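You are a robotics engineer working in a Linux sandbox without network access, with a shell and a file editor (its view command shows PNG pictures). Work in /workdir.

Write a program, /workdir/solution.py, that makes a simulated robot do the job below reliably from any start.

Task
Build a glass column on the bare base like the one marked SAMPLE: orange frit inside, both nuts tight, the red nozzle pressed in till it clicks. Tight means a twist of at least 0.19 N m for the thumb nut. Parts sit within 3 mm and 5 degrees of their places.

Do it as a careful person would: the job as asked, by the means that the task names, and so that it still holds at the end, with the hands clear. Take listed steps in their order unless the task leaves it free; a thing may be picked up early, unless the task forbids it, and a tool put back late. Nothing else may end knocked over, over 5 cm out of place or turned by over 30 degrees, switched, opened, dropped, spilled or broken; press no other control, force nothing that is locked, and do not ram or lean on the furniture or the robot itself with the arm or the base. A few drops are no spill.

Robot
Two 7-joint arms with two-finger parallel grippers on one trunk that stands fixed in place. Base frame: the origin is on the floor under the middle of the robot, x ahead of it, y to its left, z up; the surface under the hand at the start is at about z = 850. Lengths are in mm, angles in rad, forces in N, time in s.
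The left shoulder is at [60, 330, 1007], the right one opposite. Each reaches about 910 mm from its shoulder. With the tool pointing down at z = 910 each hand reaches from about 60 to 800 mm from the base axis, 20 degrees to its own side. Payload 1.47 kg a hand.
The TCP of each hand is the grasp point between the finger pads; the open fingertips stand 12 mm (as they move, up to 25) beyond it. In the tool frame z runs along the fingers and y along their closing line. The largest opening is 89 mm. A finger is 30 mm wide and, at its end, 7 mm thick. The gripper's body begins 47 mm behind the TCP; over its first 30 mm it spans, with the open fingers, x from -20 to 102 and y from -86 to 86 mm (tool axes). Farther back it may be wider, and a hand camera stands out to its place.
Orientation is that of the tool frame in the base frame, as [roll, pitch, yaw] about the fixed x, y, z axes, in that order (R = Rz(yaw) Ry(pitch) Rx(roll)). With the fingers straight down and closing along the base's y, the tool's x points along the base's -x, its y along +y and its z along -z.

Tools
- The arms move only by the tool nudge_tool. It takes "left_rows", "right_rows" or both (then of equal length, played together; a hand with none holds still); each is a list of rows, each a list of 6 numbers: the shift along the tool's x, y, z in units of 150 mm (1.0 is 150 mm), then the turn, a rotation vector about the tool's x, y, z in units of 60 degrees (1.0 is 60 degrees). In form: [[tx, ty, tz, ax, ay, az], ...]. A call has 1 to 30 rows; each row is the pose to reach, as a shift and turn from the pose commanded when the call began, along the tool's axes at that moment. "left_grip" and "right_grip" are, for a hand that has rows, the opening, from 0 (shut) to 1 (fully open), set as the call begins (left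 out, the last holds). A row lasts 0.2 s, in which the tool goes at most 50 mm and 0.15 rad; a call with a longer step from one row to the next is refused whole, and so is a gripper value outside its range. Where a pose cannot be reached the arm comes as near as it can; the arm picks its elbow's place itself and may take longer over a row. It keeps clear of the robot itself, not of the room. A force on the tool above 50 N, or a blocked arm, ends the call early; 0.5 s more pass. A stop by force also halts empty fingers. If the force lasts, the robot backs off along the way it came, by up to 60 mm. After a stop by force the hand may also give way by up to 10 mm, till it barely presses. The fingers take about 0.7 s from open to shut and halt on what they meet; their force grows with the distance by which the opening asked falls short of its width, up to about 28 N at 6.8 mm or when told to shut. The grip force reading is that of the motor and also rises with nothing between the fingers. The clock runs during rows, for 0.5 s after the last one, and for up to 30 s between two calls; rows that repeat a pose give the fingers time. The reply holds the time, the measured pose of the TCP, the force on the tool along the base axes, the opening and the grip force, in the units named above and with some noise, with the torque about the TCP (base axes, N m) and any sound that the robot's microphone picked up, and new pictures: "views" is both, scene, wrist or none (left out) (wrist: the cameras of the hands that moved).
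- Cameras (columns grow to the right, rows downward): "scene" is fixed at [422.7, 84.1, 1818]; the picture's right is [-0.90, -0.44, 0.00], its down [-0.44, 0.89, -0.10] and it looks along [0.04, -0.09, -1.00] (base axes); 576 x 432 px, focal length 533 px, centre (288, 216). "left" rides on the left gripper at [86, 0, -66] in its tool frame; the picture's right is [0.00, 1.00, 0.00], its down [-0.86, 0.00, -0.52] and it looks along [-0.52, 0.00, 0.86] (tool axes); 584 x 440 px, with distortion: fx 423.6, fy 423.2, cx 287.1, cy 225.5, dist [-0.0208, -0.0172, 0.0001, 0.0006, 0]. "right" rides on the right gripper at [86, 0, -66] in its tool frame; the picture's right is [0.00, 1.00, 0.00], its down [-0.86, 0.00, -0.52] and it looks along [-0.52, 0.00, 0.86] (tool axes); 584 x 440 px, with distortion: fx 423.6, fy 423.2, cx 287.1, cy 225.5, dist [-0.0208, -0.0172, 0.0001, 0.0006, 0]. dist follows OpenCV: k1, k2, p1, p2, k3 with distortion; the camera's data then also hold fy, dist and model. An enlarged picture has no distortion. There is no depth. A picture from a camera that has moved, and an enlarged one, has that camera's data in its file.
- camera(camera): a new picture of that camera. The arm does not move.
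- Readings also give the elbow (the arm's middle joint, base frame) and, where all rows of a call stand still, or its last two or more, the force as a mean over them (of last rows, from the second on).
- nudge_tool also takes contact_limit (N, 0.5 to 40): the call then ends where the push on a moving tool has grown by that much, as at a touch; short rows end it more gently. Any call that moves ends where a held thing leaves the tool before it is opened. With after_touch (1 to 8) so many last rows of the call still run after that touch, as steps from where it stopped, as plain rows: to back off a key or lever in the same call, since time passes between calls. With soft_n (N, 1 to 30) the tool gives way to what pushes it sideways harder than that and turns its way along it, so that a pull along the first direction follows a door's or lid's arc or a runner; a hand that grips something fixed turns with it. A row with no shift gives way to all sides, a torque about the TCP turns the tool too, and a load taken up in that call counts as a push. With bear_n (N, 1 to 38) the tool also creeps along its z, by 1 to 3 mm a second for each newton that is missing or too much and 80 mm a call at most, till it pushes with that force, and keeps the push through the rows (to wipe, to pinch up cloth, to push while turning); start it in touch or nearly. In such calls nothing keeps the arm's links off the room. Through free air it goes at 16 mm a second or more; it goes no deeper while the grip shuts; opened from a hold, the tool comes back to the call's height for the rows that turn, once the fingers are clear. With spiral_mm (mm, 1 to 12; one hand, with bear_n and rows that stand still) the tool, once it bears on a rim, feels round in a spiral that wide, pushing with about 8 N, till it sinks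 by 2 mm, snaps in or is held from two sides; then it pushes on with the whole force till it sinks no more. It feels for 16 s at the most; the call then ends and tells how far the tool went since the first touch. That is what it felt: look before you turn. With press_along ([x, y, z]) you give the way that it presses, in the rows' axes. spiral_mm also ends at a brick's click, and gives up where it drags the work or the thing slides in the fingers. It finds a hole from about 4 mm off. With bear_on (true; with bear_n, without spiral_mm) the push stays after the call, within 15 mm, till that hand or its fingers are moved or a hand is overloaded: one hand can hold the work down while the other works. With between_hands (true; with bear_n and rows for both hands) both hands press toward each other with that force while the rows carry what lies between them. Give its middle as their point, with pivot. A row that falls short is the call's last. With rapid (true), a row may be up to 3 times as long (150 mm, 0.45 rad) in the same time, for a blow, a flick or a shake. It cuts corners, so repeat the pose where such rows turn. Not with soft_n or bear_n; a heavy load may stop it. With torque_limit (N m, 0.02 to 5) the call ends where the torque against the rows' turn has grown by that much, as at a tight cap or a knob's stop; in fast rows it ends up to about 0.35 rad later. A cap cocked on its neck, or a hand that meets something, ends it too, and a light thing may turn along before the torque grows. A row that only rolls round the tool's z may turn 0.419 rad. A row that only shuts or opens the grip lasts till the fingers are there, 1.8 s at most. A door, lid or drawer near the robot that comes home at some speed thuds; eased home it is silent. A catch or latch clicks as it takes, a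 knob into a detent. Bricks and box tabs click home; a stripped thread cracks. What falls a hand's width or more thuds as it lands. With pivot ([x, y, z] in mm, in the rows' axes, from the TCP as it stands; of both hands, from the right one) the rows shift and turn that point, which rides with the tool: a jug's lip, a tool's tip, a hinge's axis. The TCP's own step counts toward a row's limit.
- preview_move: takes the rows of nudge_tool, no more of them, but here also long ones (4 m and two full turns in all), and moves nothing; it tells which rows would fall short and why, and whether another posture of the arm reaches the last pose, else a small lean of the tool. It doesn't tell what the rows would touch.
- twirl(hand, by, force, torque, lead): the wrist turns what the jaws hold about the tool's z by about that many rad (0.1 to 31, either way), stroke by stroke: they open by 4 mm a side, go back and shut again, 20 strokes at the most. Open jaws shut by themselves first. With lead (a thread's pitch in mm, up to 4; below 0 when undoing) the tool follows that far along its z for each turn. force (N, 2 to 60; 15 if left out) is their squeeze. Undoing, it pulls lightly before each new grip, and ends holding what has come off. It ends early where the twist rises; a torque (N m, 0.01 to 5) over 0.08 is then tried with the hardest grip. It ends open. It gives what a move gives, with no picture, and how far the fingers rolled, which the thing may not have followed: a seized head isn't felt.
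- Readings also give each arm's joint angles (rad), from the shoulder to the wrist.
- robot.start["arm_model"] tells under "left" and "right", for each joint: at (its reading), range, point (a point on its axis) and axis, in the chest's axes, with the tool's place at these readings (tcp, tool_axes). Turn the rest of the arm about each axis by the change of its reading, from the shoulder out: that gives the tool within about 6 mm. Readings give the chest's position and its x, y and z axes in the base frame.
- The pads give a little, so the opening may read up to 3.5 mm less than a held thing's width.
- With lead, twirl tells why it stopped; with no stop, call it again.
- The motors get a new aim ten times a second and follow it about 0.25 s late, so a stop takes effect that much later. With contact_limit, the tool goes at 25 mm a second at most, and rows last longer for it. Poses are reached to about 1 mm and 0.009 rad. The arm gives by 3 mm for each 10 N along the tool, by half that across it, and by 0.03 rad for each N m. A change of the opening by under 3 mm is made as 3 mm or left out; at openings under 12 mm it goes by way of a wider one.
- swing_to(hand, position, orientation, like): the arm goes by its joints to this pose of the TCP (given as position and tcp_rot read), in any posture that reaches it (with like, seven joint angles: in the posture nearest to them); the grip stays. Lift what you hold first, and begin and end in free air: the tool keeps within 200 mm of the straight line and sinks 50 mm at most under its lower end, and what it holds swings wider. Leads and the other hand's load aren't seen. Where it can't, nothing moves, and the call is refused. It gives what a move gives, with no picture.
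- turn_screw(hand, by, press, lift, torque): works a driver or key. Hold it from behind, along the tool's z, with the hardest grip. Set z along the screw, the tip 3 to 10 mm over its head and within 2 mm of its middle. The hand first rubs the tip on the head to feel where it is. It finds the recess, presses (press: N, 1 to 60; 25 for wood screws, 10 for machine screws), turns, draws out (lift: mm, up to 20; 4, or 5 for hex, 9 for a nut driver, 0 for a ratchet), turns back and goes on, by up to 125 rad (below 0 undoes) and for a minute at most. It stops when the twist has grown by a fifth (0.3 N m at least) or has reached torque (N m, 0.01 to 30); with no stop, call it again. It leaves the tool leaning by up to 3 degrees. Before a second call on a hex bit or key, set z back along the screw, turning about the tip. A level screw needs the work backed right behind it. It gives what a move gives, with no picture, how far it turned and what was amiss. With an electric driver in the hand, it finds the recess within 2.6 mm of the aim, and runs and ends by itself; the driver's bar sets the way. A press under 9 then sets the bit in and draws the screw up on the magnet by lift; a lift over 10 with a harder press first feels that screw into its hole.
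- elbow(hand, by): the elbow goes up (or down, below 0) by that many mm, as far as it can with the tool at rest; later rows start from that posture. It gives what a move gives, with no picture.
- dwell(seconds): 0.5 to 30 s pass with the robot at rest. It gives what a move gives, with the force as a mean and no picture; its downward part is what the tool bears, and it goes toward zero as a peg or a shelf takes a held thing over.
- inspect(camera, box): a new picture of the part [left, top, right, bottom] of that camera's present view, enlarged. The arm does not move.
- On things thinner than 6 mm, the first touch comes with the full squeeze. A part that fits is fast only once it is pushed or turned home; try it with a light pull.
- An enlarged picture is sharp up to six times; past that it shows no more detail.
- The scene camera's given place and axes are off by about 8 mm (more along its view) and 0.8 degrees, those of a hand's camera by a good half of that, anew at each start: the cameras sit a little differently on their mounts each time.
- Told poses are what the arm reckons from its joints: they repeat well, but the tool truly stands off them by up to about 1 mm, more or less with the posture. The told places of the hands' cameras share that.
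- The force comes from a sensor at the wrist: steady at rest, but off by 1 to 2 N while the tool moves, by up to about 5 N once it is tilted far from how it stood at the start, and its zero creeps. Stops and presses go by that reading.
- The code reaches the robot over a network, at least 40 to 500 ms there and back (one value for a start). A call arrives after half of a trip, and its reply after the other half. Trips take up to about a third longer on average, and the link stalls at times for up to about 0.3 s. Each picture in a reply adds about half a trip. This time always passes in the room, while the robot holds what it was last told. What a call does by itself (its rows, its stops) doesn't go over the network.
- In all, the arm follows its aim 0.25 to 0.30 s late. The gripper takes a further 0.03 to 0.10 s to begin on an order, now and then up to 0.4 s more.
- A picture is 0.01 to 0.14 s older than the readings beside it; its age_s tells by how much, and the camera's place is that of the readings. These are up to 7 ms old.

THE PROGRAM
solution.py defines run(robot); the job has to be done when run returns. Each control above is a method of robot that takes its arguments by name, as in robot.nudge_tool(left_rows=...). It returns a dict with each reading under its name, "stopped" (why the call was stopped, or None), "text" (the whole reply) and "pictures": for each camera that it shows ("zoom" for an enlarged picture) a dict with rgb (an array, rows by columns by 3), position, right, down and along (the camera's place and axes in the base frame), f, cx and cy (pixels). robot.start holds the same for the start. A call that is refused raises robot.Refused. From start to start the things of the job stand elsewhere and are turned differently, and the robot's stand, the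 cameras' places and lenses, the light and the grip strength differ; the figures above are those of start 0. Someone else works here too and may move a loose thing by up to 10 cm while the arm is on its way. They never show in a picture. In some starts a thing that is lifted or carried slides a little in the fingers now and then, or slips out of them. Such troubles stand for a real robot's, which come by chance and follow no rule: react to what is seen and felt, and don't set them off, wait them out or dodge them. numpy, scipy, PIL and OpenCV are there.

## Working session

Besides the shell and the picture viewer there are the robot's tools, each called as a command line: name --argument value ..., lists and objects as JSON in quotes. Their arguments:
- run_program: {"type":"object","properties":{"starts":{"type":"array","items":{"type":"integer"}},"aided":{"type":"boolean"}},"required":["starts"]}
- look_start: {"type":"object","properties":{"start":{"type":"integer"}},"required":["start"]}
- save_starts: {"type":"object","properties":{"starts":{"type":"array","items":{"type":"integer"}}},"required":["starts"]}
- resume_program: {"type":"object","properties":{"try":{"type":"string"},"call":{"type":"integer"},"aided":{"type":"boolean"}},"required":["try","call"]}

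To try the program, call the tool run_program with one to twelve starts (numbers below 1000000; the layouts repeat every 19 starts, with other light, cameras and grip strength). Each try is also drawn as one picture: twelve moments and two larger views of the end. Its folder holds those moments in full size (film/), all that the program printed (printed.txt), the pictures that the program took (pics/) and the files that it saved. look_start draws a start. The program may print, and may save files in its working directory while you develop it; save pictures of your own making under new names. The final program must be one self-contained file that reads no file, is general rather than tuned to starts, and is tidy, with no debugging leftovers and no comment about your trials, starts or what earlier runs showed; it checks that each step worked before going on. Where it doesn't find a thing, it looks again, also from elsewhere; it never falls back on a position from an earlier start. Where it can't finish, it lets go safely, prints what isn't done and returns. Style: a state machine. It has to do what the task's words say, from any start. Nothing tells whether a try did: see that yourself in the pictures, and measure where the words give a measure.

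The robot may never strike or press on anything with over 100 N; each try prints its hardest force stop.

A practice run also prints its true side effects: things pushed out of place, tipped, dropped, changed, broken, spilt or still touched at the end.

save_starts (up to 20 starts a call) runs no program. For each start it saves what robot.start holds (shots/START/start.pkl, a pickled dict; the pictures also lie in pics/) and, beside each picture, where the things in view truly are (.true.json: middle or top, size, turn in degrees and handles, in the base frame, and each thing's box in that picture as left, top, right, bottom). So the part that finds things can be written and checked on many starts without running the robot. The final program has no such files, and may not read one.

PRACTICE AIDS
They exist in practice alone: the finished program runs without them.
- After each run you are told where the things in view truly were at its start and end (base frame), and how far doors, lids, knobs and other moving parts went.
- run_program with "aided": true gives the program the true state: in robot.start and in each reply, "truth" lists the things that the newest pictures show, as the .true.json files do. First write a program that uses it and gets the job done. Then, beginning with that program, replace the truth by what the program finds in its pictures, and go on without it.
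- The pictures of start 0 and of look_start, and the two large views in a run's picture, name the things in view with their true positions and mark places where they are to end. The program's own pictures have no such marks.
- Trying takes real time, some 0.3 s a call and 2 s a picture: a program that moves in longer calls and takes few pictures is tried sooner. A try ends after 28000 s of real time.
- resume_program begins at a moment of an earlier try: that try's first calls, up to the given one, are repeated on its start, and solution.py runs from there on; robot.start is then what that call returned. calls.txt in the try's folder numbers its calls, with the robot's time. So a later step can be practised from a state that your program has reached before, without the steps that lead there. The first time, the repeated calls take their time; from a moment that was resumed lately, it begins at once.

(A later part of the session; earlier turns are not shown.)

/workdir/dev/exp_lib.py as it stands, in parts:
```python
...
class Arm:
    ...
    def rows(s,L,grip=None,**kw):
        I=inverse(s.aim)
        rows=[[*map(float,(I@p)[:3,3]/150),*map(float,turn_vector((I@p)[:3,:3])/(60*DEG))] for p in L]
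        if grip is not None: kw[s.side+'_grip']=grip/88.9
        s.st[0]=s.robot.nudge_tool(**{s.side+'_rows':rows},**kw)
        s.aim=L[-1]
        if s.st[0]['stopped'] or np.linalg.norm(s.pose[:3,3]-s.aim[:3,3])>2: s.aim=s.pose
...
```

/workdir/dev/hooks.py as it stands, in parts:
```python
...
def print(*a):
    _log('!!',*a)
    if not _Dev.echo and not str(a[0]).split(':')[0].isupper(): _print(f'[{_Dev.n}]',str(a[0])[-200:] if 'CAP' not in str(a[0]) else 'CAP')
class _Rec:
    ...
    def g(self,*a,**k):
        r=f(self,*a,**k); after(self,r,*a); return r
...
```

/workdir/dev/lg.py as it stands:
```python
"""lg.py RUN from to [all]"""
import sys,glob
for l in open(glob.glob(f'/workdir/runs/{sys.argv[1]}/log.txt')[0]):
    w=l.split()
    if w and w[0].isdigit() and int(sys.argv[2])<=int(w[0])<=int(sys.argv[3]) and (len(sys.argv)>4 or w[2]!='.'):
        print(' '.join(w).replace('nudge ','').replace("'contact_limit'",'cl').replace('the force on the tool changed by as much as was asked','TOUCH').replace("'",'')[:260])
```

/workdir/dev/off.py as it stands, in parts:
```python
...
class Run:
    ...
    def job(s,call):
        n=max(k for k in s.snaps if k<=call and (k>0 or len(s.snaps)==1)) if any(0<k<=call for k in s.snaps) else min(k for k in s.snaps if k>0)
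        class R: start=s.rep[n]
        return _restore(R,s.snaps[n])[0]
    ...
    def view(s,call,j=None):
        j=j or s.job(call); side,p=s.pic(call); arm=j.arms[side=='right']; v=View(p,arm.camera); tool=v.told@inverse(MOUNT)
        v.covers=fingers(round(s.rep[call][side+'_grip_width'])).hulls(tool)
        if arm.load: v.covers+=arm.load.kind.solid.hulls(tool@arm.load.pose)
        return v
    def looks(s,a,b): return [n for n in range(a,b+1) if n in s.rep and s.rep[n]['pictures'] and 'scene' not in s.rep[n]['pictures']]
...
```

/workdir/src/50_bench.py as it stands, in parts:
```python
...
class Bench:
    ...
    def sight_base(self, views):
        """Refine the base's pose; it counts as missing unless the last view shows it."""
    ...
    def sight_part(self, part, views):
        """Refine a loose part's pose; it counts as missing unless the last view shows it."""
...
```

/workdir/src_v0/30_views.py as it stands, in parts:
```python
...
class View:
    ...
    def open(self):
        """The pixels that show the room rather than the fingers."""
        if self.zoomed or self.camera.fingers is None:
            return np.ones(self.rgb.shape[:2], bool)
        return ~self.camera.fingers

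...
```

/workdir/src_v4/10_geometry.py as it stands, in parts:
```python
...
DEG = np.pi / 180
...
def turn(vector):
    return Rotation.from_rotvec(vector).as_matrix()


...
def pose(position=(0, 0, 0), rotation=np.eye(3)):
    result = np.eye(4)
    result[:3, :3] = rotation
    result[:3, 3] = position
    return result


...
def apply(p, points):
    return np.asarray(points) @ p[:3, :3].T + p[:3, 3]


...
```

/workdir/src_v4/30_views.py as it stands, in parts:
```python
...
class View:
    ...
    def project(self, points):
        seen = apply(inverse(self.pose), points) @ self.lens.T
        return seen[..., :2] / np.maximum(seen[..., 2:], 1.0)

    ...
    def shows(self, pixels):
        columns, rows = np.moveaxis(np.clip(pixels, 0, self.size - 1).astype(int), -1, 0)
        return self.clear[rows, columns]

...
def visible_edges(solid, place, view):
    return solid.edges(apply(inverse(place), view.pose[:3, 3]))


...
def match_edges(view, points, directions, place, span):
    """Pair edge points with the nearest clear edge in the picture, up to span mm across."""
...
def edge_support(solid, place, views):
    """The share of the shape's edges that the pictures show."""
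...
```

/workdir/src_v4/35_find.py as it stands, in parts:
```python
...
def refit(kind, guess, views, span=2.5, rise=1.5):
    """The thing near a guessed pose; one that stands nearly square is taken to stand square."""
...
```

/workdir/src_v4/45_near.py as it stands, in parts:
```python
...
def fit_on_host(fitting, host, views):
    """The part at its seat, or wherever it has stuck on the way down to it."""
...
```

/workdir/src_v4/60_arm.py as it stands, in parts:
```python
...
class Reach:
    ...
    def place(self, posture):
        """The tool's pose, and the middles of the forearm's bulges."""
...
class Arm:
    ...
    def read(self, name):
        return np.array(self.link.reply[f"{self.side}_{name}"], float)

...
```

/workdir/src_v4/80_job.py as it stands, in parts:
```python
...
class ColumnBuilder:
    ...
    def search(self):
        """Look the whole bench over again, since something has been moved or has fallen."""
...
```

```bash
cd /workdir; cat > dev/noz.py <<'E'
import sys,glob,re
for f in sorted(sum((glob.glob(f'/workdir/runs/{g}/log.txt') for g in sys.argv[1].split(',')),[])):
    L=open(f).read().split('\n'); on=False; out=[]
    for l in L:
        w=l.split()
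        if len(w)<3: continue
        if w[2:4]==['INSERT','7']: on=True; out=[]; rows=[]; p0=None; hand=''
        elif on and w[2]=='hand': hand=' '.join(w[4:]).split('moved')[0]
        elif on and w[2]=='.' and w[3]=='nudge':
            m=re.search(r'p \[(.*?)\] F \[(.*?)\]',l); p,F=[[float(x) for x in g.split(',')] for g in m.groups()]
            if "'contact_limit': 3.0" in l: p0=last
            last=p
            if p0: rows.append(f"{'S' if 'spiral' in l else 'G' if 'grip' in l else 'f' if 'contact' in l else ''}{p[0]-p0[0]:.1f},{p[1]-p0[1]:.1f},{p[2]-p0[2]:.1f}/{F[2]:.0f}"+('*' if 'heard' in l else ''))
        elif on and w[2].isupper():
            on=False
            if rows: print(f.split('/')[-2][4:],w[0],hand,len(rows),' '.join(rows if len(rows)<14 else rows[:5]+['..']+rows[-8:]))
E
python3 dev/noz.py '031*' | grep -v start48
```

```text
start38 620 [-0.2 -0.1 20.9]  29 f0.2,-0.3,-6.2/1 S-1.4,1.3,-8.0/2 f-1.3,0.1,-7.9/1 f-1.4,0.1,-8.1/1 -1.3,0.0,-8.1/2 .. -1.6,-0.3,-11.4/18 -1.7,-0.4,-11.8/17 -1.9,-0.4,-12.7/18 -1.9,-0.4,-13.1/18 -2.4,-0.1,-15.6/17 -2.1,-0.3,-15.3/9 G-1.0,-1.1,-14.8/0 f-3.6,-1.0,-13.9/-1
start38 682 [-1.3 -0.3 23.7]  21 f0.9,-0.5,-4.0/1 S2.2,-0.2,-5.3/2 f2.1,-0.3,-5.2/2 f2.0,-0.4,-5.4/2 2.0,-0.5,-5.4/2 .. 2.0,-0.6,-7.5/10 2.2,-0.7,-7.9/12 2.0,-0.6,-8.2/13 2.1,-0.6,-8.3/13 1.3,-0.9,-11.9/9* 1.4,-0.9,-11.8/6 G1.0,-0.8,-11.7/-0 f1.1,-1.0,18.8/-0
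start43 555 [ 0.1 -0.2 20.7]  22 f-0.4,0.3,-3.3/0 S0.3,0.0,-5.5/1 f0.4,0.0,-5.6/2 f0.4,0.0,-5.8/2 0.4,0.0,-5.8/2 .. 0.3,-0.2,-8.3/11 0.4,-0.1,-8.7/12 0.1,0.1,-8.9/12 0.1,0.2,-12.3/9* 0.1,0.1,-12.2/6 G0.0,0.0,-12.0/0 f-1.1,-0.5,18.7/-0 -0.9,-0.8,21.6/-0
start46 558 [10.9 -0. 24.3]  32 f0.3,0.5,-5.0/-0 S-2.4,2.9,-5.1/0 f-2.0,3.2,-4.6/0 f-1.3,3.0,-6.0/1 -1.2,3.1,-6.1/2 .. -1.0,3.6,-11.7/25 -1.0,3.6,-11.8/25 -1.0,3.6,-11.8/27 -1.1,3.7,-11.9/28 -1.3,3.8,-11.7/14 G-1.4,3.5,-11.2/-0 f-4.9,2.0,14.6/-1 -5.0,2.1,19.9/-0
start46 620 [ 0.5 0.1 24.5]  19 f0.2,-0.1,-1.5/0 S2.5,1.1,-4.5/2 f2.5,1.1,-4.4/2 f2.5,1.0,-4.6/2 2.5,1.0,-4.6/3 .. 2.1,0.9,-6.6/10 2.1,0.5,-6.8/11 2.1,0.8,-7.3/12 2.1,0.9,-7.8/14 2.4,0.4,-10.8/9* 2.3,0.4,-10.6/4 G2.1,0.4,-10.4/1 f0.8,0.2,22.0/0
start49 567 [ 0.1 0. 21.9]  32 f-0.5,0.0,-3.0/-1 S1.0,-2.4,-8.2/2 f1.4,-2.4,-6.6/-0 f1.4,-2.4,-6.8/-1 1.4,-2.4,-6.8/0 .. 1.5,-1.6,-11.4/18 1.5,-1.4,-11.5/19 1.4,-1.3,-11.6/20 1.4,-1.3,-11.7/20 1.5,-1.3,-11.8/22 1.4,-1.3,-11.6/13 G2.0,0.0,-10.8/1 f1.6,0.5,-11.8/-2
start49 636 [ 0. -0.2 21.4]  29 f-0.2,-0.6,-2.5/-2 S-0.8,0.7,-5.9/3 f-0.3,0.5,-5.2/1 f-0.4,0.5,-5.3/-1 -0.4,0.5,-5.1/1 .. -0.5,0.7,-8.2/16 -0.6,1.0,-8.6/16 -0.7,0.9,-12.5/12 -0.8,0.6,-15.2/11* -0.8,0.6,-15.1/6 G-1.0,0.5,-15.1/-2 f-0.3,3.0,14.4/-3 -0.4,3.3,20.4/-2
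start50 641 [-16. 0. 21.1]  32 f-0.8,-0.6,-4.2/3 S-0.5,-1.1,-8.3/9 f-0.5,-0.9,-7.8/4 f-0.6,-0.6,-7.8/4 -0.5,-0.6,-7.9/5 .. -1.0,-1.6,-9.7/26 -1.0,-1.7,-9.8/28 -1.1,-1.8,-9.9/28 -1.1,-1.8,-9.9/28 -1.1,-1.8,-10.0/30 -1.2,-1.8,-10.0/24 G-2.1,-3.1,-8.8/4 f-2.5,-3.0,-8.7/4
start51 611 [-11. -0. 23.1]  20 f0.0,0.5,-5.9/1 S0.3,0.7,-8.5/8 f0.6,0.7,-8.7/2 f0.8,1.0,-8.5/2 0.8,1.1,-8.5/3 .. 0.0,0.8,-9.0/11 0.0,0.6,-9.3/12 0.0,0.6,-9.4/12 0.1,0.6,-9.7/13 0.2,0.8,-13.4/10* -0.1,0.7,-13.2/6 G-0.2,0.1,-12.4/2 f-1.7,0.2,18.1/0
start52 650 [ 0.2 -0.3 21.8]  20 f-0.1,0.9,-3.5/1 S-0.5,-0.2,-6.2/2 f-0.4,0.0,-6.4/3 f-0.5,-0.1,-6.6/2 -0.5,-0.3,-6.6/3 .. -0.2,0.0,-9.1/12 -0.1,0.0,-9.3/13 -0.5,0.1,-9.6/14 -0.5,0.1,-9.6/14 -0.8,0.2,-13.2/10* -0.6,0.2,-13.1/7 G-0.6,0.2,-12.9/1 f-1.7,-0.4,19.5/1
start53 702 [-0.2 -0.2 20.7]  23 f0.1,0.2,-5.4/0 S0.0,-0.4,-6.1/1 f0.0,-0.4,-6.0/1 f0.0,-0.4,-6.4/1 0.0,-0.4,-6.4/2 .. -0.2,-0.5,-9.0/12 -0.2,-0.6,-9.1/11 -0.2,-0.6,-9.3/12 -0.6,-0.6,-12.9/9* -0.6,-0.4,-12.8/6 G-0.5,0.5,-12.3/-0 f-0.3,-1.5,17.6/-1 -0.4,-1.3,20.6/-1
start54 565 [-0. -0. 22.8]  19 f-0.7,0.2,-4.9/0 S-1.9,0.6,-8.3/1 f-1.8,0.6,-8.1/2 f-1.7,0.5,-9.3/0 -1.7,0.5,-9.2/3 .. -1.8,0.7,-10.3/9 -1.6,0.5,-10.6/9 -1.7,0.5,-10.8/10 -1.6,0.6,-11.3/11 -1.7,0.5,-14.3/8* -1.7,0.5,-14.3/4 G-2.0,0.9,-14.2/-0 f-2.0,0.9,-13.6/1
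start56 544 [ 0.1 0.4 23.7]  19 f0.1,-0.2,-4.3/1 S0.6,0.6,-5.0/2 f0.7,0.5,-5.0/2 f0.6,0.4,-5.2/2 0.6,0.4,-5.2/4 .. 0.3,0.5,-7.6/11 0.3,0.5,-7.6/11 0.3,0.2,-8.0/12 0.6,0.4,-8.5/14 0.4,0.4,-11.9/9* 0.4,0.4,-11.8/4 G0.4,0.5,-11.7/1 f-0.5,0.9,21.3/1
```

```bash
cd /workdir; cat > /tmp/t.py <<'E'
exec(open('/workdir/dev/off.py').read())
for d in sorted(glob.glob('/workdir/runs/031*')):
    if 'start48' in d or 'start40' in d: continue
    R=Run(d.split('/')[-1]); on=False
    for l in open(d+'/log.txt'):
        w=l.split()
        if w[2].isupper(): on=w[2:4]==['INSERT','7']
        if on and 'spiral' in l:
            c=int(w[0]); r=R.rep[c]; k=R.looks(0,c)[-1]; T={t['name']:t for t in R.rep[k]['truth']}; s='left' if 'left_rows' in R.calls[c][1] else 'right'
            P=lambda n:np.array(R.rep[n][s+'_position'])
            off=np.array(T['inlet nozzle']['centre'],float)-T['inlet block']['centre']-(0,0,19.5)
            print(d[-7:],c,'true off at touch',off+P(c-1)-P(k),'after spiral',off+P(c)-P(k),'tilt',T['inlet nozzle'].get('tilt'),f"{r['clock']-R.rep[c-1]['clock']:.0f}s",r['stopped'].split(':')[1][:50],[v for a,v in r.items() if 'first touch' in a])
E
python3 /tmp/t.py; python3 dev/lg.py 031_start50 600 679 | cut -c1-150;  python3 dev/lg.py 031_start49 565 585 | grep check; python3 dev/lg.py 031_start46 555 585 | grep check
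```

```text
start38 593 true off at touch [ 0.1 -1.1  6.5] after spiral [-1.5  0.5  4.7] tilt 0 12s  it sank and bears again, or is held from two side [[-1.7, 1.4, -1.3]]
start38 663 true off at touch [-0.8  0.6  6.6] after spiral [0.5 0.9 5.3] tilt 1 7s  it sank and bears again, or is held from two side [[1.4, 0.3, -0.8]]
start43 535 true off at touch [ 0.1 -0.7  8. ] after spiral [ 0.8 -1.   5.8] tilt 0 8s  it sank and bears again, or is held from two side [[0.7, -0.2, -0.3]]
start46 528 true off at touch [1.  1.  6.5] after spiral [-1.7  3.4  6.4] tilt 0 10s  it sank and bears again, or is held from two side [[-2.8, 2.6, 1.1]]
start46 603 true off at touch [-2.9  0.   7.6] after spiral [-0.6  1.2  4.6] tilt 2 10s  it sank and bears again, or is held from two side [[1.7, 1.0, -2.6]]
start49 537 true off at touch [-0.5  0.3  7.7] after spiral [ 1.  -2.1  2.5] tilt 1 12s  it sank and bears again, or is held from two side [[1.5, -2.4, -2.5]]
600 1386 hand nozzle [-15.9 0. 21.1] moved [0. 0. 0.1] pitch -0.3 s 0.58 err [ 1.1 -1.7 -0. ] ttilt 90
600 1386 base 2 base [ 428.6 -173.6 856.5] tilt 0.0 s 0.46 yaw -75.5 err [ 0.6 -1.6 -0.5] ttilt 0
608 1402 hand nozzle [-16. 0. 21.1] moved [-0.1 -0. -0. ] pitch 0.0 s 0.56 err [-0.4 -2.5 1.4] ttilt 0
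608 1402 base 3 base [ 428.6 -173.7 856.5] tilt 0.0 s 0.46 yaw -75.5 err [ 0.6 -1.7 -0.5] ttilt 0
641 1462 !! INSERT: the left hand was stopped in row 2 (left hand): TOUCH; the commanded pose now lies on the rows line, as far along as the tool got
641 1462 RECOVER 7
642 1464 PLAN 7
642 1464 CHECK 7
649 1476 base 2 base [ 428.2 -174.1 856.6] tilt 0.0 s 0.39 yaw -76.2 err [ 0.2 -2.1 -0.4] ttilt 0
649 1476 check nozzle [ 428.1 -174. 1002.5] tilt 0.0 s 0.59 off [-0.2 -0.1 6.5] err [ 0.1 -2. 1.5] ttilt 3
649 1476 PRESS 7
670 1505 PLAN 7
670 1505 CHECK 7
676 1514 base 2 base [ 427.9 -174.3 856.3] tilt 0.0 s 0.40 yaw -76.2 err [-0.1 -2.3 -0.7] ttilt 0
676 1514 check nozzle [ 427.9 -174.2 996.7] tilt 0.0 s 0.63 off [-0.1 0. 0.9] err [-0.1 -2.2 0.7] ttilt 2
676 1514 PLAN 8
676 1514 FINISH 8
679 1521 !! The column is built.
573 1275 check nozzle [ 362.8 -146.3 1000.7] tilt 0.0 s 0.35 off [-1. -1.7 5. ] err [ 0.8 1.7 -0.3] ttilt 9
582 1287 check nozzle [ 362.3 -144.5 1000.7] tilt 0.0 s 0.64 off [ 0.7 -0.7 4.9] err [ 1.3 1.5 -0.3] ttilt 3
563 1269 check nozzle [ 419. -221.9 997.9] tilt 0.0 s 0.37 off [-0.9 -0.8 2.3] err [-0. -0.9 -2.1] ttilt 7
572 1281 check nozzle [ 420.4 -223.2 999.8] tilt 0.0 s 0.69 off [0.4 0.4 3.7] err [ 1.4 -0.2 -0.2] ttilt 1Traceback (most recent call last):
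  File "/tmp/t.py", line 12, in <module>
    print(d[-7:],c,'true off at touch',off+P(c-1)-P(k),'after spiral',off+P(c)-P(k),'tilt',T['inlet nozzle'].get('tilt'),f"{r['clock']-R.rep[c-1]['clock']:.0f}s",r['stopped'].split(':')[1][:50],[v for a,v in r.items() if 'first touch' in a])
                                                                                                                                                                  ^^^^^^^^^^^^^^^^^^
AttributeError: 'NoneType' object has no attribute 'split'
```

```bash
cd /workdir; cat dev/slips.py; python3 dev/slips.py '031*' 2>&1 | cut -c1-220 | tail -40; python3 dev/lg.py 031_start48 250 345 | cut -c1-420
```

```text
import pickle,glob,sys,numpy as np
for f in sorted(glob.glob(f'/workdir/runs/{sys.argv[1]}/rec.pkl')):
    r,_=pickle.load(open(f,'rb')); g=None
    for n,a,k,d in r:
        h=k.get('hand') or ('left' if 'left_rows' in k else 'right')
        if h+'_grip' in k: g=d
        if 'left the tool' in (d.get('stopped') or '') or 'thud' in str(d.get('heard')) and h+'_grip' not in k:
            print(f.split('/')[-2],n,a[:5],'w',g[h+'_grip_width'],'dt',round(d['clock']-g['clock'],1),'d',np.subtract(d[h+'_position'],g[h+'_position']).round(),d.get('heard'),bool(d['stopped']))
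031_start38 84 nudge w 26.0 dt 34.5 d [-138. -249.   16.] None True
031_start38 629 nudge w 0.0 dt 0.9 d [-3. -1.  3.] None True
031_start40 73 nudge w 24.8 dt 30.3 d [ 102. -332.   12.] None True
031_start40 129 swing w 32.0 dt 69.7 d [-170.  -98.  276.] thud, thud False
031_start40 138 nudge w 32.0 dt 87.4 d [-180.  255.  207.] thud True
031_start46 75 nudge w 25.6 dt 33.0 d [ 112. -395.   31.] None True
031_start46 566 nudge w 0.0 dt 1.1 d [-2. -0.  0.] None True
031_start48 254 nudge w 32.0 dt 13.0 d [  -8. -172.  189.] thud True
031_start48 352 nudge w 24.1 dt 5.8 d [ -0.  -1. 109.] None True
031_start49 576 nudge w 0.0 dt 1.0 d [-0. -1.  2.] None True
031_start52 306 nudge w 24.3 dt 8.3 d [ 60. -84. 175.] thud True
031_start53 63 nudge w 24.8 dt 0.0 d [0. 0. 0.] None True
031_start53 106 nudge w 32.0 dt 4.9 d [ 0.  0. 91.] None True
031_start53 289 nudge w 32.0 dt 6.6 d [  2.  -1. 171.] thud True
250 535 hand inlet block [-1.4 0.1 29.5] moved [-1.5 0.1 1.3] pitch -2.3 s 0.75 err [-1.6 -2.5 -1.2] ttilt 39
250 535 PLAN 4
250 535 plan left inlet block direct pitch 2 [-1.4 0.1 29.5]
250 535 INSERT 4
254 544 !! INSERT: the left hand was stopped in row 6 (left hand): the held thing left the tool; the commanded pose is now the measured one
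254 544 RECOVER 4
255 546 hand inlet block [-1.3 0. 29.7] moved [ 0.1 -0. 0.2] pitch -0.1 s 0.11 err [ 52.7 93.6 175.5] ttilt 168
255 546 !! RECOVER: the inlet block is not in the fingers
255 546 RECOVER 4
255 546 PLAN 4
255 546 SEARCH 4
298 623 base 5 base [505.6 -74.5 857.2] tilt 0.0 s 0.41 yaw -138.1 err [-0.4 0.5 0.2] ttilt 0
298 623 stock level 850.0 edge 305.0 | base [505.6 -74.5 857.2] tilt 0.0 s 0.41 | base [ 550. -370.1 857.6] tilt 0.0 s 0.53 | parts board [499.1 113.4 856.2] tilt 0.0 s 0.64 | inlet block [448.1 -40.6 863.7] tilt 11.7 s 0.47 | thumb nut [ 464.8 -223.3 858.4] t
298 623 PLAN 4
298 623 plan right inlet block direct pitch 0 [-0. 0. 23.6]
298 623 PICK 4
301 642 part inlet block [448.2 -40.3 864.3] tilt 13.1 s 0.55 raw 0.55 err [ 0.2 -1.3 -6.7] ttilt 168
305 653 part inlet block [450. -41.2 863.4] tilt 12.9 s 0.68 raw 0.68 err [ 2. -2.2 -7.6] ttilt 168
311 666 hand inlet block [-0.2 0.1 23.5] moved [0. 0.1 0.1] pitch 0.0 s 0.66 err [ 2.3 -2.4 -7.5] ttilt 168
311 666 PLAN 4
311 666 plan right inlet block direct pitch -0 [-0.2 0.1 23.5]
311 666 INSERT 4
320 684 hand inlet block [-0.2 0.1 23.5] moved [0. 0. 0.] pitch 0.0 s 0.63 err [-0.3 -0.5 -8.3] ttilt 179
320 684 base 2 base [506.5 -74.7 856.6] tilt 0.0 s 0.55 yaw -137.8 err [ 0.5 0.3 -0.4] ttilt 0
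324 692 hand inlet block [-0.2 0.1 23.5] moved [0. 0. 0.] pitch 0.0 s 0.64 err [-0.3 -1.4 -7.5] ttilt 179
324 692 base 3 base [506.5 -74.9 856.5] tilt 0.0 s 0.53 yaw -138.0 err [ 0.5 0.1 -0.5] ttilt 0
334 711 CHECK 4
339 719 base 2 base [506.6 -75. 856.9] tilt 0.0 s 0.47 yaw -137.9 err [ 0.6 -0. -0.1] ttilt 0
339 719 check inlet block [507.2 -75.5 975.6] tilt 0.0 s 0.57 off [-0.1 0.8 -1.3] err [ 0.2 -0.5 -9.4] ttilt 180
339 719 PLAN 5
339 719 plan right thumb nut direct pitch 0 [-0. 0. 20.9]
339 719 PICK 5
342 726 part thumb nut [380.8 -82.5 858. ] tilt 0.0 s 0.77 raw 0.77 err [-0.2 -0.5 0. ] ttilt 0
```

```bash
cd /workdir; python3 dev/slips.py '0[12]*' 2>&1 | grep -v "^029" | grep -v " w 0.0" | cut -c1-120 | tail -32; python3 dev/slips.py '030*' | cut -c1-120 | grep thud
```

```text
023_start3 93 nudge w 26.0 dt 30.3 d [ -55. -104.   38.] None True
023_start9 83 nudge w 22.9 dt 1.1 d [-0.  0.  3.] None True
024_start4 51 nudge w 31.9 dt 4.9 d [-54.  39. 191.] None True
024_start6 92 nudge w 26.0 dt 28.0 d [-219.  -36.   41.] None True
024_start6 209 nudge w 24.4 dt 6.9 d [-124.  -48.  201.] thud True
025_start14 63 nudge w 23.2 dt 0.9 d [-0. -0.  4.] None True
025_start14 75 nudge w 24.0 dt 7.2 d [ -8.  15. 152.] thud False
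025_start14 117 nudge w 88.4 dt 3.2 d [216.  14. -18.] thud False
025_start3 119 nudge w 88.4 dt 2.9 d [   5. -215.  -20.] thud False
025_start4 97 nudge w 25.3 dt 25.5 d [-14. 114.  45.] None True
025_start4 454 nudge w 14.1 dt 5.2 d [ -4. -14. 192.] thud True
025_start7 246 nudge w 27.6 dt 37.6 d [-156.  328.  254.] thud, thud True
025_start7 480 nudge w 24.9 dt 525.6 d [ 20.  20. 273.] thud True
025_start9 52 nudge w 88.9 dt 5.3 d [-209. -451.   81.] thud False
025_start9 98 nudge w 88.9 dt 3.7 d [ 83. 326. -18.] thud False
025_start9 113 nudge w 88.4 dt 4.1 d [-192.  319.   77.] thud False
028_start1 82 nudge w 26.4 dt 34.6 d [-227. -266.   27.] None True
028_start6 81 nudge w 26.4 dt 39.3 d [ -36. -197.   24.] None True
028_start7 321 nudge w 24.9 dt 5.8 d [ -0.   0. 109.] None True
030_start6 112 nudge w 27.6 dt 11.4 d [-209.  246.  166.] thud True
030_start7 374 nudge w 24.3 dt 15.9 d [  10. -361.  176.] thud, thud, thud False
```

```bash
cd /workdir; cat > /tmp/t.py <<'E'
exec(open('/workdir/dev/off.py').read())
R=Run('031_start40')
for c in range(118,135):
    r=R.rep[c]; print(c,R.calls[c][0][:5],r['right_joint angles'],r['right_tcp_rot'],r['right_grasp_force'])
print(R.rep[129]['text'][:300])
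print(R.rep[118]['text'][:900])
R=Run('031_start54')
for c in range(79,86):
    if c in R.rep: r=R.rep[c]; print(c,R.calls[c][0][:5],r['left_joint angles'],r['left_position'],r['left_tcp_rot'])
E
python3 /tmp/t.py; python3 dev/lg.py 031_start54 50 100 | cut -c1-200
```

```text
118 nudge [-0.309, 0.063, 0.232, 1.993, -0.068, 1.021, 0.705] [-3.135, -0.078, -0.75] 22.1
119 nudge [-0.302, 0.017, 0.223, 1.759, -0.051, 1.299, 0.684] [-3.135, -0.08, -0.75] 22.1
120 nudge [-0.302, 0.017, 0.223, 1.759, -0.051, 1.297, 0.684] [-3.135, -0.08, -0.75] 21.9
121 nudge [-0.267, -0.122, 0.188, 1.768, -0.094, 1.332, -0.349] [2.976, -0.11, 0.297] 22.4
122 swing [0.272, -0.124, -0.305, 1.766, -0.162, 1.339, -0.295] [2.976, -0.11, 0.295] 22.3
123 nudge [0.311, -0.166, -0.398, 1.775, -0.129, 1.36, -1.396] [2.972, 0.037, 1.321] 22.1
124 swing [0.86, -0.25, -0.855, 1.772, -0.269, 1.379, -1.285] [2.967, 0.033, 1.318] 22.1
125 nudge [1.051, -0.01, -1.222, 1.759, -0.007, 1.389, -2.557] [-3.141, -0.004, 2.386] 21.9
126 swing [1.532, -0.407, -1.456, 1.744, -0.407, 1.457, -2.251] [-3.14, 0.0, 2.388] 22.0
127 nudge [1.531, -0.405, -1.454, 1.745, -0.405, 1.457, -2.253] [3.141, 0.0, 2.388] 21.9
128 nudge [1.295, -0.36, -1.084, 1.665, -0.496, 1.513, -2.147] [3.128, 0.223, 2.358] 22.1
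129 swing [0.831, -0.192, -0.78, 1.682, -0.293, 1.433, -2.295] [3.124, 0.227, 2.358] 8.6
130 nudge [0.829, 0.009, -0.792, 1.616, -0.194, 1.421, -2.321] [-3.075, 0.211, 2.384] 8.8
131 swing [0.829, 0.005, -0.792, 1.616, -0.194, 1.421, -2.321] [-3.077, 0.211, 2.386] 8.6
132 nudge [0.628, 0.26, -0.792, 1.482, 0.187, 1.471, -2.555] [3.136, 0.004, 2.391] 9.0
133 swing [-0.38, 0.216, 0.403, 1.456, -0.084, 1.485, -2.368] [3.14, 0.0, 2.389] 8.9
134 nudge [-0.379, 0.216, 0.401, 1.456, -0.084, 1.485, -2.37] [3.14, 0.0, 2.389] 9.0
clock: 258.6
left_position: [220.0, 549.9, 1152.4]
left_tcp_rot: [-3.138, 0.0, 0.0]
left_ft_force: [-0.1, 0.0, -0.1]
left_wrist_torque: [0.0, -0.01, 0.01]
left_grip_width: 88.8
left_grasp_force: 0.1
left_joint angles: [-0.789, -0.644, -0.089, 2.068, -0.058, 1.712, -0.867]
left_elbow: [-38.0, 237.9, 
clock: 237.9
left_position: [220.0, 549.9, 1152.4]
left_tcp_rot: [-3.138, 0.0, 0.0]
left_ft_force: [0.0, -0.1, 0.0]
left_mean force: [-0.13, -0.12, 0.03]
left_wrist_torque: [0.02, 0.0, 0.01]
left_grip_width: 88.8
left_grasp_force: 0.1
left_joint angles: [-0.789, -0.644, -0.089, 2.068, -0.058, 1.712, -0.867]
left_elbow: [-38.0, 237.9, 1272.9]
right_position: [559.1, -380.0, 964.4]
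right_tcp_rot: [-3.135, -0.078, -0.75]
right_ft_force: [0.2, 0.2, 0.7]
right_mean force: [-1.5, 0.49, 2.4]
right_wrist_torque: [0.09, -0.02, -0.01]
right_grip_width: 32.0
right_grasp_force: 22.1
right_joint angles: [-0.309, 0.063, 0.232, 1.993, -0.068, 1.021, 0.705]
right_elbow: [130.2, -340.1, 1296.0]
right joints allow a turn about the tool's z of: [2.269, -3.665]
the right tool went since the first touch: [-1.8, 1.6, -57.4]
chest position: [0.1, -0.1, 1007.3]
chest axes: [[1.0, 0.0, 0.0], [0.0, 1.0, 0.0], [0.
79 swing [-0.789, -0.641, -0.089, 2.065, -0.054, 1.716, -0.866] [219.9, 550.0, 1152.6] [3.142, 0.0, 0.003]
80 nudge [-0.789, -0.641, -0.091, 2.065, -0.054, 1.716, -0.866] [219.9, 550.0, 1152.6] [3.142, 0.0, 0.003]
81 swing [-0.789, -0.641, -0.091, 2.065, -0.054, 1.716, -0.866] [219.9, 550.1, 1152.6] [3.142, 0.0, 0.003]
82 nudge [-0.789, -0.641, -0.091, 2.065, -0.054, 1.716, -0.866] [220.0, 550.0, 1152.6] [3.142, 0.0, 0.003]
84 nudge [-0.789, -0.641, -0.091, 2.065, -0.054, 1.716, -0.866] [219.9, 550.0, 1152.6] [3.142, 0.0, 0.003]
85 nudge [-0.789, -0.641, -0.091, 2.065, -0.054, 1.716, -0.866] [220.0, 550.1, 1152.5] [3.142, 0.0, 0.003]
52 74 base 5 base [ 441.5 -152. 857.8] tilt 0.0 s 0.63 yaw 91.3 err [ 1.5 -1. 0.8] ttilt 0
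52 74 base 5 base [ 441.3 -152. 857.4] tilt 0.1 s 0.65 yaw -88.7 err [ 1.3 -1. 0.4] ttilt 0
52 74 stock level 850.0 edge 355.0 | base [ 441.3 -152. 857.4] tilt 0.1 s 0.65 | base [ 601.6 -371.4 857.1] tilt 0.0 s 0.60 | parts board [577.6 124.1 857.8] tilt 0.0 s 0.71 | outlet block [ 521.9 -28
52 74 PLAN 0
52 74 plan right seal ring direct pitch 60 [-13.8 0. 21.9]
52 74 PICK 0
56 113 part seal ring [497.3 185.5 867.4] tilt 61.8 s 0.70 raw 0.70 err [ 0.3 -0.5 4.4] ttilt 62
60 122 part seal ring [497.9 186.1 864. ] tilt 61.9 s 0.80 raw 0.80 err [0.9 0.1 1. ] ttilt 62
68 134 hand seal ring [-13.4 -0.2 22.9] moved [ 0. -0.2 0.5] pitch -0.3 s 0.67 err [ 1. -0.4 -0.1] ttilt 61
68 134 PLAN 0
68 134 plan right seal ring direct pitch 60 [-13.4 -0.2 22.9]
68 134 INSERT 0
77 150 hand seal ring [-13.4 -0.2 22.9] moved [-0. -0.1 -0.1] pitch -0.0 s 0.65 err [1.4 0.1 1. ] ttilt 59
77 150 part outlet block [ 521. -287.8 866. ] tilt 0.0 s 0.67 raw 0.67 err [ 1. -0.8 0. ] ttilt 0
83 160 !! INSERT: the robot refused a call: it found no way there; nothing moved
83 160 RECOVER 0
84 161 hand seal ring [-14.8 -0. 24.2] moved [-1.5 0.2 1.3] pitch 0.4 s 0.76 err [ 2. 0.3 -0.6] ttilt 1
84 161 PLAN 0
84 161 plan right seal ring direct pitch 60 [-14.8 -0. 24.2]
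84 161 INSERT 0
92 175 hand seal ring [-14.8 -0. 24.1] moved [-0. 0. -0.1] pitch 0.1 s 0.75 err [ 1.5 0.2 -0.6] ttilt 60
92 175 part outlet block [ 521.8 -287.7 866. ] tilt 0.0 s 0.63 raw 0.63 err [ 1.8 -0.7 0. ] ttilt 0
98 189 hand seal ring [-14.7 0. 24.1] moved [ 0.2 0. -0. ] pitch -0.2 s 0.78 err [ 1.7 -0.4 0.2] ttilt 0
98 189 part outlet block [ 521.8 -287.7 866. ] tilt 0.0 s 0.63 raw 0.63 err [ 1.8 -0.7 0. ] ttilt 0
```

```bash
cd /workdir; cat > dev/ins.py <<'E'
"""ins.py RUNGLOB name : the contact moves of each insertion"""
import sys,glob,re
for f in sorted(sum((glob.glob(f'/workdir/runs/{g}/log.txt') for g in sys.argv[1].split(',')),[])):
    L=open(f).read().split('\n'); on=False
    for l in L:
        w=l.split()
        if len(w)<3: continue
        if w[2]=='INSERT': on=True; rows=[]; p0=None; hand=''
        elif on and w[2]=='hand': hand=' '.join(w[3:]).split('moved')[0]
        elif on and w[2]=='.' and w[3]=='nudge':
            m=re.search(r'p \[(.*?)\] F \[(.*?)\]',l); p,F=[[float(x) for x in g.split(',')] for g in m.groups()]
            if "'contact_limit': 3.0" in l and not p0: p0=last
            last=p
            if p0 and not (rows and rows[-1][0]=='G'): rows.append(f"{'S' if 'spiral' in l else 'B' if 'bear' in l else 'G' if 'grip' in l else 'f' if 'contact' in l else ''}{p[0]-p0[0]:.1f},{p[1]-p0[1]:.1f},{p[2]-p0[2]:.1f}/{(F[0]**2+F[1]**2)**.5:.0f},{F[2]:.0f}"+('*' if 'heard' in l else '')+('T' if 'changed by' in l else '')+('L' if 'left the' in l else ''))
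        elif on and w[2].isupper():
            on=False
            if rows and sys.argv[2] in hand: print(f.split('/')[-2][9:],w[0],len(rows),' '.join(rows[:-1] if len(rows)<10 else rows[:3]+['..']+rows[-5:-1]))
E
for k in outlet tube inlet nut frit ring; do echo $k; python3 dev/ins.py '031*' $k; done
```

```text
outlet
38 176 6 f0.4,-0.3,-3.2/0,0T S-0.6,0.0,-23.6/0,0 f-0.6,-0.1,-23.6/0,0T f-0.5,0.0,-23.6/1,0T S-1.5,0.6,-103.9/0,-1
40 118 4 f-0.7,0.3,-8.5/1,-0T f-0.7,-0.1,-23.0/1,0T f-0.6,-0.1,-23.1/3,1T
43 127 6 f-0.4,0.1,-3.6/1,0T S-0.7,-0.1,-23.9/1,-1 f-0.8,-0.2,-24.0/1,0T f-0.8,-0.2,-24.1/1,0T S-1.7,0.1,-104.7/1,-0
46 124 5 f0.0,0.1,-9.0/0,-1 f0.2,0.3,-22.2/0,0T f0.2,0.3,-22.6/0,-0T S-0.2,0.0,-102.5/0,-1
48 140 5 f-0.2,0.0,-8.8/3,0 f-0.1,0.0,-23.7/1,1T f-0.2,0.0,-23.8/0,1T S-0.2,-0.8,-104.1/0,-0
49 125 4 f-0.4,0.7,-3.4/1,-0T S-1.3,0.3,-24.3/1,-1 f-0.9,0.2,-106.9/1,-1
50 121 3 f0.3,0.2,-8.3/0,-1 f0.9,0.1,-107.2/0,-1
51 184 5 f-1.2,0.6,-7.2/0,-0 f-0.9,0.7,-21.3/1,0T f-0.9,0.5,-21.6/1,0T S-1.6,1.2,-101.5/1,-1
52 144 5 f0.1,0.0,-9.8/0,-0 f0.0,-0.2,-24.9/0,0T f0.0,-0.1,-24.9/0,1T S0.2,0.6,-105.5/0,-0
53 185 4 f-1.4,-0.2,-2.5/0,0T S-1.6,-1.9,-82.9/0,-1 f-1.4,-1.7,-107.5/1,-1
54 145 3 f0.0,-0.1,-9.1/1,-1 f0.6,0.2,-107.1/1,-0
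56 121 4 f-0.4,-0.3,-3.2/1,0T S-1.2,0.9,-82.4/0,-0 f-1.4,1.0,-107.7/0,0
tube
38 215 4 f0.2,-0.3,-8.9/0,-1 f0.5,-0.1,-11.4/1,3 0.6,-0.1,-11.3/0,2
43 170 3 f-0.4,-0.2,-9.2/1,-0 f0.2,0.0,-11.4/1,1T
46 169 4 f-0.2,0.6,-5.5/0,-1T S0.9,1.7,-14.4/3,6 1.0,2.1,-14.0/1,3
48 182 4 f-1.0,0.8,-8.3/0,0 f-0.7,0.9,-12.7/1,3 -0.6,1.0,-12.7/0,3
49 170 4 f0.4,0.6,-8.8/0,-1 f1.0,0.8,-12.8/1,2 1.1,0.8,-12.8/1,3
50 164 4 f0.1,-0.2,-9.5/0,-0 f0.5,0.4,-12.9/1,3 0.6,0.5,-12.9/0,3
51 226 4 f-0.2,0.6,-9.7/1,-0 f0.0,0.4,-12.1/1,3 0.1,0.5,-12.1/0,3
52 199 3 f0.2,-0.6,-8.6/1,0 f0.0,-0.8,-12.0/1,2T
53 229 3 f0.0,0.8,-8.5/0,-0 f0.2,1.0,-11.4/0,1T
54 192 4 f0.1,-0.6,-9.5/0,-0 f0.1,-0.3,-13.0/1,3 0.1,-0.3,-13.0/1,3
56 164 3 f-0.1,0.6,-8.6/0,0 f0.3,0.6,-12.1/1,1T
inlet
38 286 3 f0.8,-0.3,-8.9/0,-1 f0.9,0.1,-35.4/1,1T
43 250 5 f-0.2,0.7,-9.6/1,-0 f-0.1,0.5,-23.5/1,1T f-0.1,0.7,-24.4/1,-0T S-0.4,0.7,-35.2/0,1
46 252 3 f0.9,-1.4,-7.9/0,-1 f1.0,-1.6,-35.6/1,1T
48 334 4 f1.1,-0.2,-2.8/0,0T S0.9,-1.7,-35.3/0,2 0.8,-1.8,-35.3/0,0
49 250 4 f0.0,-0.6,-5.4/2,0T S-0.2,-0.1,-36.0/2,2 -0.3,0.0,-35.8/2,1
50 296 6 f-0.4,-0.6,-8.4/2,-1 f-0.5,-0.9,-16.8/1,-2T f-0.1,-0.4,-24.5/1,0T S0.0,-1.6,-37.0/0,1 0.0,-1.7,-36.6/1,0
51 310 6 f0.0,0.5,-8.5/0,-1T f-0.1,-0.1,-23.2/1,0T f0.0,0.0,-23.3/0,1T S-0.6,-0.4,-35.8/2,2 -0.7,-0.4,-35.5/1,1
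52 283 4 f-0.8,0.2,-4.4/1,-0T S-1.5,0.4,-36.6/1,2 -1.5,0.4,-36.3/0,1
53 376 5 f-0.6,-0.1,-8.5/1,-1 f-0.4,-0.3,-24.6/1,0T f-0.4,-0.1,-36.6/0,1 -0.4,0.0,-36.6/1,2
54 264 4 f-0.1,-0.5,-9.9/1,-0 f0.5,0.1,-36.4/1,3 0.5,0.1,-36.4/1,3
56 245 6 f0.7,-0.4,-3.9/2,-0T S0.7,-0.6,-23.6/0,1 f0.7,-0.5,-23.6/0,1T f0.7,-0.5,-23.6/0,1T S0.4,0.4,-35.7/0,2
nut
38 333 3 f0.2,0.2,-9.1/0,-0 f0.8,0.4,-12.5/1,1T
38 394 4 f-0.2,0.1,-9.4/2,-1 f-0.8,-0.1,-14.5/2,-2T -0.8,-0.1,-14.5/3,-3
43 288 4 f-0.2,-0.3,-4.0/0,0T S-4.1,-3.6,-13.3/2,-0 -4.1,-3.7,-13.3/2,-0
43 343 6 f-0.6,-0.2,-1.5/0,0T S2.7,0.0,-11.8/1,0 f2.7,0.0,-11.8/1,0T f2.6,0.0,-11.8/1,6 2.6,0.0,-11.8/1,4
46 289 4 f0.1,0.4,-4.8/1,-1T S-2.2,3.3,-13.9/4,0 -2.3,3.4,-13.9/1,0
46 341 4 f0.1,0.3,-9.6/2,0 f0.2,-0.2,-14.2/3,1T 0.2,-0.2,-14.2/3,1
48 385 5 f0.6,0.1,-4.6/2,-1T S8.3,-5.5,-12.4/7,4 f9.9,-4.9,-13.2/3,-1T 9.9,-4.9,-13.2/3,-1
48 543 3 f0.7,-1.1,-3.6/0,0T S-0.1,-2.7,-13.9/0,0
49 292 4 f0.0,-0.3,-9.3/3,-0 f0.0,-0.7,-13.0/4,0T f0.1,-0.6,-13.0/1,0T
49 367 4 f0.5,0.2,-5.1/2,-2T S-0.1,1.7,-13.9/4,-1 0.1,1.6,-13.9/5,-2
50 332 4 f0.1,0.1,-3.7/0,-0T S-3.5,5.4,-13.9/4,1 -3.5,5.4,-13.9/4,0
50 389 3 f0.0,0.0,-3.0/1,-0T S1.0,-1.7,-13.2/1,-0
51 347 3 f0.5,-0.4,-3.9/2,1T S1.1,-0.9,-13.3/1,1
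51 404 5 f0.2,-0.1,-2.4/0,1T S0.5,2.0,-12.4/0,0 f0.5,2.0,-12.4/1,0T f0.5,2.0,-12.4/0,0T
52 340 4 f0.4,0.7,-7.9/2,1 f1.1,0.1,-13.5/2,4 1.1,0.1,-13.5/2,4
52 433 3 f-0.2,-1.0,-2.6/1,0T S0.4,0.4,-13.0/1,1
53 419 3 f-1.0,1.8,-4.3/2,1T S0.2,2.3,-13.7/1,1
53 477 3 f-0.1,0.3,-9.9/1,-1 f0.2,-0.4,-14.0/0,-0T
54 302 3 f0.6,0.7,-9.1/0,0 f0.6,1.3,-14.6/1,0T
54 360 3 f0.3,0.1,-3.3/1,0T S0.5,-1.2,-13.1/2,0
56 287 3 f-0.2,1.5,-4.3/0,1T S1.1,0.1,-14.4/1,1
56 338 3 f0.7,0.3,-10.5/0,1 f0.3,0.0,-15.0/1,1T
frit
38 252 2 f-0.4,0.0,-9.0/1,-1
43 210 2 f-0.5,0.7,-9.2/1,0
46 209 2 f-0.5,-0.2,-8.8/0,-0
48 227 2 f-1.1,-0.6,-10.8/0,0
49 210 2 f-0.2,-0.2,-8.6/1,-0
50 203 2 f0.2,-0.2,-8.1/0,-0
51 265 2 f-0.2,-1.0,-8.6/0,-0
52 240 3 f-0.7,-1.1,-8.4/1,3 -1.3,-0.7,-8.1/0,1
53 267 2 f-1.0,0.2,-8.2/0,0
54 229 2 f0.3,-1.0,-7.8/0,0
56 200 2 f0.1,0.1,-9.2/1,1
ring
38 87 3 f0.3,0.3,-6.2/0,-0T S0.3,0.3,-20.0/1,1L
38 132 3 f-0.2,0.0,-7.8/0,-0 f0.1,-0.3,-18.5/1,-0T
40 78 5 f0.0,0.2,-5.6/1,0T S0.6,0.1,-7.5/0,0L f1.2,0.4,-20.5/1,3 1.2,0.4,-20.6/1,3
43 88 5 f0.2,0.0,-5.2/0,1T S0.7,0.4,-13.8/0,1 f1.1,0.4,-13.9/0,0T f1.6,0.6,-14.9/1,-0T
46 79 3 f0.0,-0.3,-8.2/0,0L f0.3,-0.3,-20.5/0,1T
48 85 4 f0.2,0.1,-6.9/0,2 f0.0,0.1,-10.7/1,0T f-0.5,0.6,-15.3/0,0T
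49 85 5 f0.0,-0.1,-4.4/0,-0T S0.6,0.8,-15.6/1,0 f0.7,0.8,-16.0/1,-0T f0.9,0.7,-18.7/0,1T
50 84 3 f-0.9,0.9,-10.2/0,0 f-0.4,0.9,-21.3/0,2
51 145 4 f0.8,0.7,-5.7/0,0T S-1.5,0.4,-20.0/2,6 -2.0,0.4,-19.9/1,5
52 82 4 f0.0,-0.3,-6.4/0,0T S-1.4,-1.2,-21.0/2,6 -1.5,-0.9,-21.0/2,5
53 85 4 f-0.1,-0.1,-10.1/0,-1 f0.5,-0.3,-21.2/1,2 0.6,-0.3,-21.2/1,2
54 105 4 f0.1,0.1,-9.1/1,1 f0.3,0.4,-21.5/1,4 0.3,0.4,-21.5/1,4
56 79 3 f0.5,-0.3,-10.2/0,0 f0.7,-0.1,-20.8/0,1T
```

```bash
cd /workdir; cat > dev/flip.py <<'E'
exec(open('/workdir/dev/off.py').read())
def turned_over(kind,place): return place@pose(2*kind.solid.pieces[0].corners.mean(0),turn(np.pi*X))
def evid(solid,place,views,k=.3):
    s=0
    for v in views:
        P,D=visible_edges(solid,place,v); s+=match_edges(v,P,D,place,.6).weights.sum()*len(P)-k*v.shows(v.project(apply(place,P))).sum()
    return s/len(views)
for d in sorted(sum((glob.glob('/workdir/runs/'+g) for g in sys.argv[1].split(',')),[])):
    if not glob.glob(d+'/log.txt'): continue
    R=Run(d.split('/')[-1]); st=None; out=[]
    for l in open(d+'/log.txt'):
        w=l.split()
        if len(w)<3: continue
        if w[2].isupper(): st=w[2]; c0=int(w[0])
        if (st,w[2]) in ((('PICK','part'),) if 'check' not in sys.argv else (('CHECK','check'),)) and w[3] in ('inlet','outlet','thumb','nozzle'):
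            c=int(w[0]); L=R.looks(c0+1,c)
            if len(L)<2: continue
            j=R.job(c0); V=[R.view(k,j) for k in L]; p=j.part
            if p is None or p.kind.name.split()[0]!=w[3]: continue
            if st=='PICK': j.bench.sight_part(p,V)
            else: j.bench.sight_base(V); p=fit_on_host(j.fitting,j.bench.base.pose,V)
            q=refit(p.kind,turned_over(p.kind,p.pose),V)
            so=p.kind.solid; out.append(f"{w[3][:3]}{'('+w[-1]+')' if abs(int(w[-1])-p.tilt/DEG)>30 else ''} {edge_support(so,p.pose,V):.2f}/{edge_support(so,q.pose,V):.2f} {evid(so,p.pose,V):.0f}/{evid(so,q.pose,V):.0f}".replace('0.','.'))
    print(d.split('/')[-1][9:],' | '.join(out[:8]))
E
python3 dev/flip.py '031*' & python3 dev/flip.py '031*' check > /tmp/o2; wait; cat /tmp/o2
```

```text
38 thu .00/.00 0/0 | noz .75/.40 49/13 | noz .37/.22 7/-10
40 
43 thu .00/.00 0/0 | noz .75/.30 49/0
46 thu .00/.00 0/0 | noz .68/.35 41/6 | noz .56/.25 28/-6
48 inl(168) .49/.62 38/88 | thu .77/.47 33/16 | thu .43/.26 16/-8 | thu .68/.40 45/18 | noz .74/.40 47/13
49 thu .00/.00 0/0 | noz .80/.39 55/11 | noz .63/.27 37/-3
50 inl .61/.47 64/45 | thu .00/.00 0/0 | noz .55/.20 29/-13
51 thu .00/.00 0/0 | noz .69/.26 41/-5
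52 thu .00/.00 0/0 | thu .75/.43 53/22 | noz .76/.30 50/0
53 out .65/.72 98/74 | inl .68/.45 74/39 | thu .00/.00 -0/-0 | noz .69/.39 43/11
54 thu .00/.00 0/0 | noz .78/.40 52/13
56 thu .00/.00 0/0 | noz .69/.37 43/8
38 out .58/.59 85/60 | inl .66/.45 79/43 | thu .64/.37 40/11 | thu .63/.39 39/15 | thu .75/.42 53/22 | thu .66/.41 42/20 | noz .41/.19 12/-13 | noz .47/.21 19/-11
40 
43 out .61/.62 96/70 | inl .69/.47 86/51 | thu .76/.43 54/23 | thu .67/.41 43/20 | thu .71/.41 47/19 | thu .67/.40 42/18 | noz .71/.24 47/-8Traceback (most recent call last):
  File "/workdir/dev/flip.py", line 23, in <module>
    so=p.kind.solid; out.append(f"{w[3][:3]}{'('+w[-1]+')' if abs(int(w[-1])-p.tilt/DEG)>30 else ''} {edge_support(so,p.pose,V):.2f}/{edge_support(so,q.pose,V):.2f} {evid(so,p.pose,V):.0f}/{evid(so,q.pose,V):.0f}".replace('0.','.'))
                                                                  ~~~^^^^^^^
ValueError: invalid literal for int() with base 10: '-0.2]'
```

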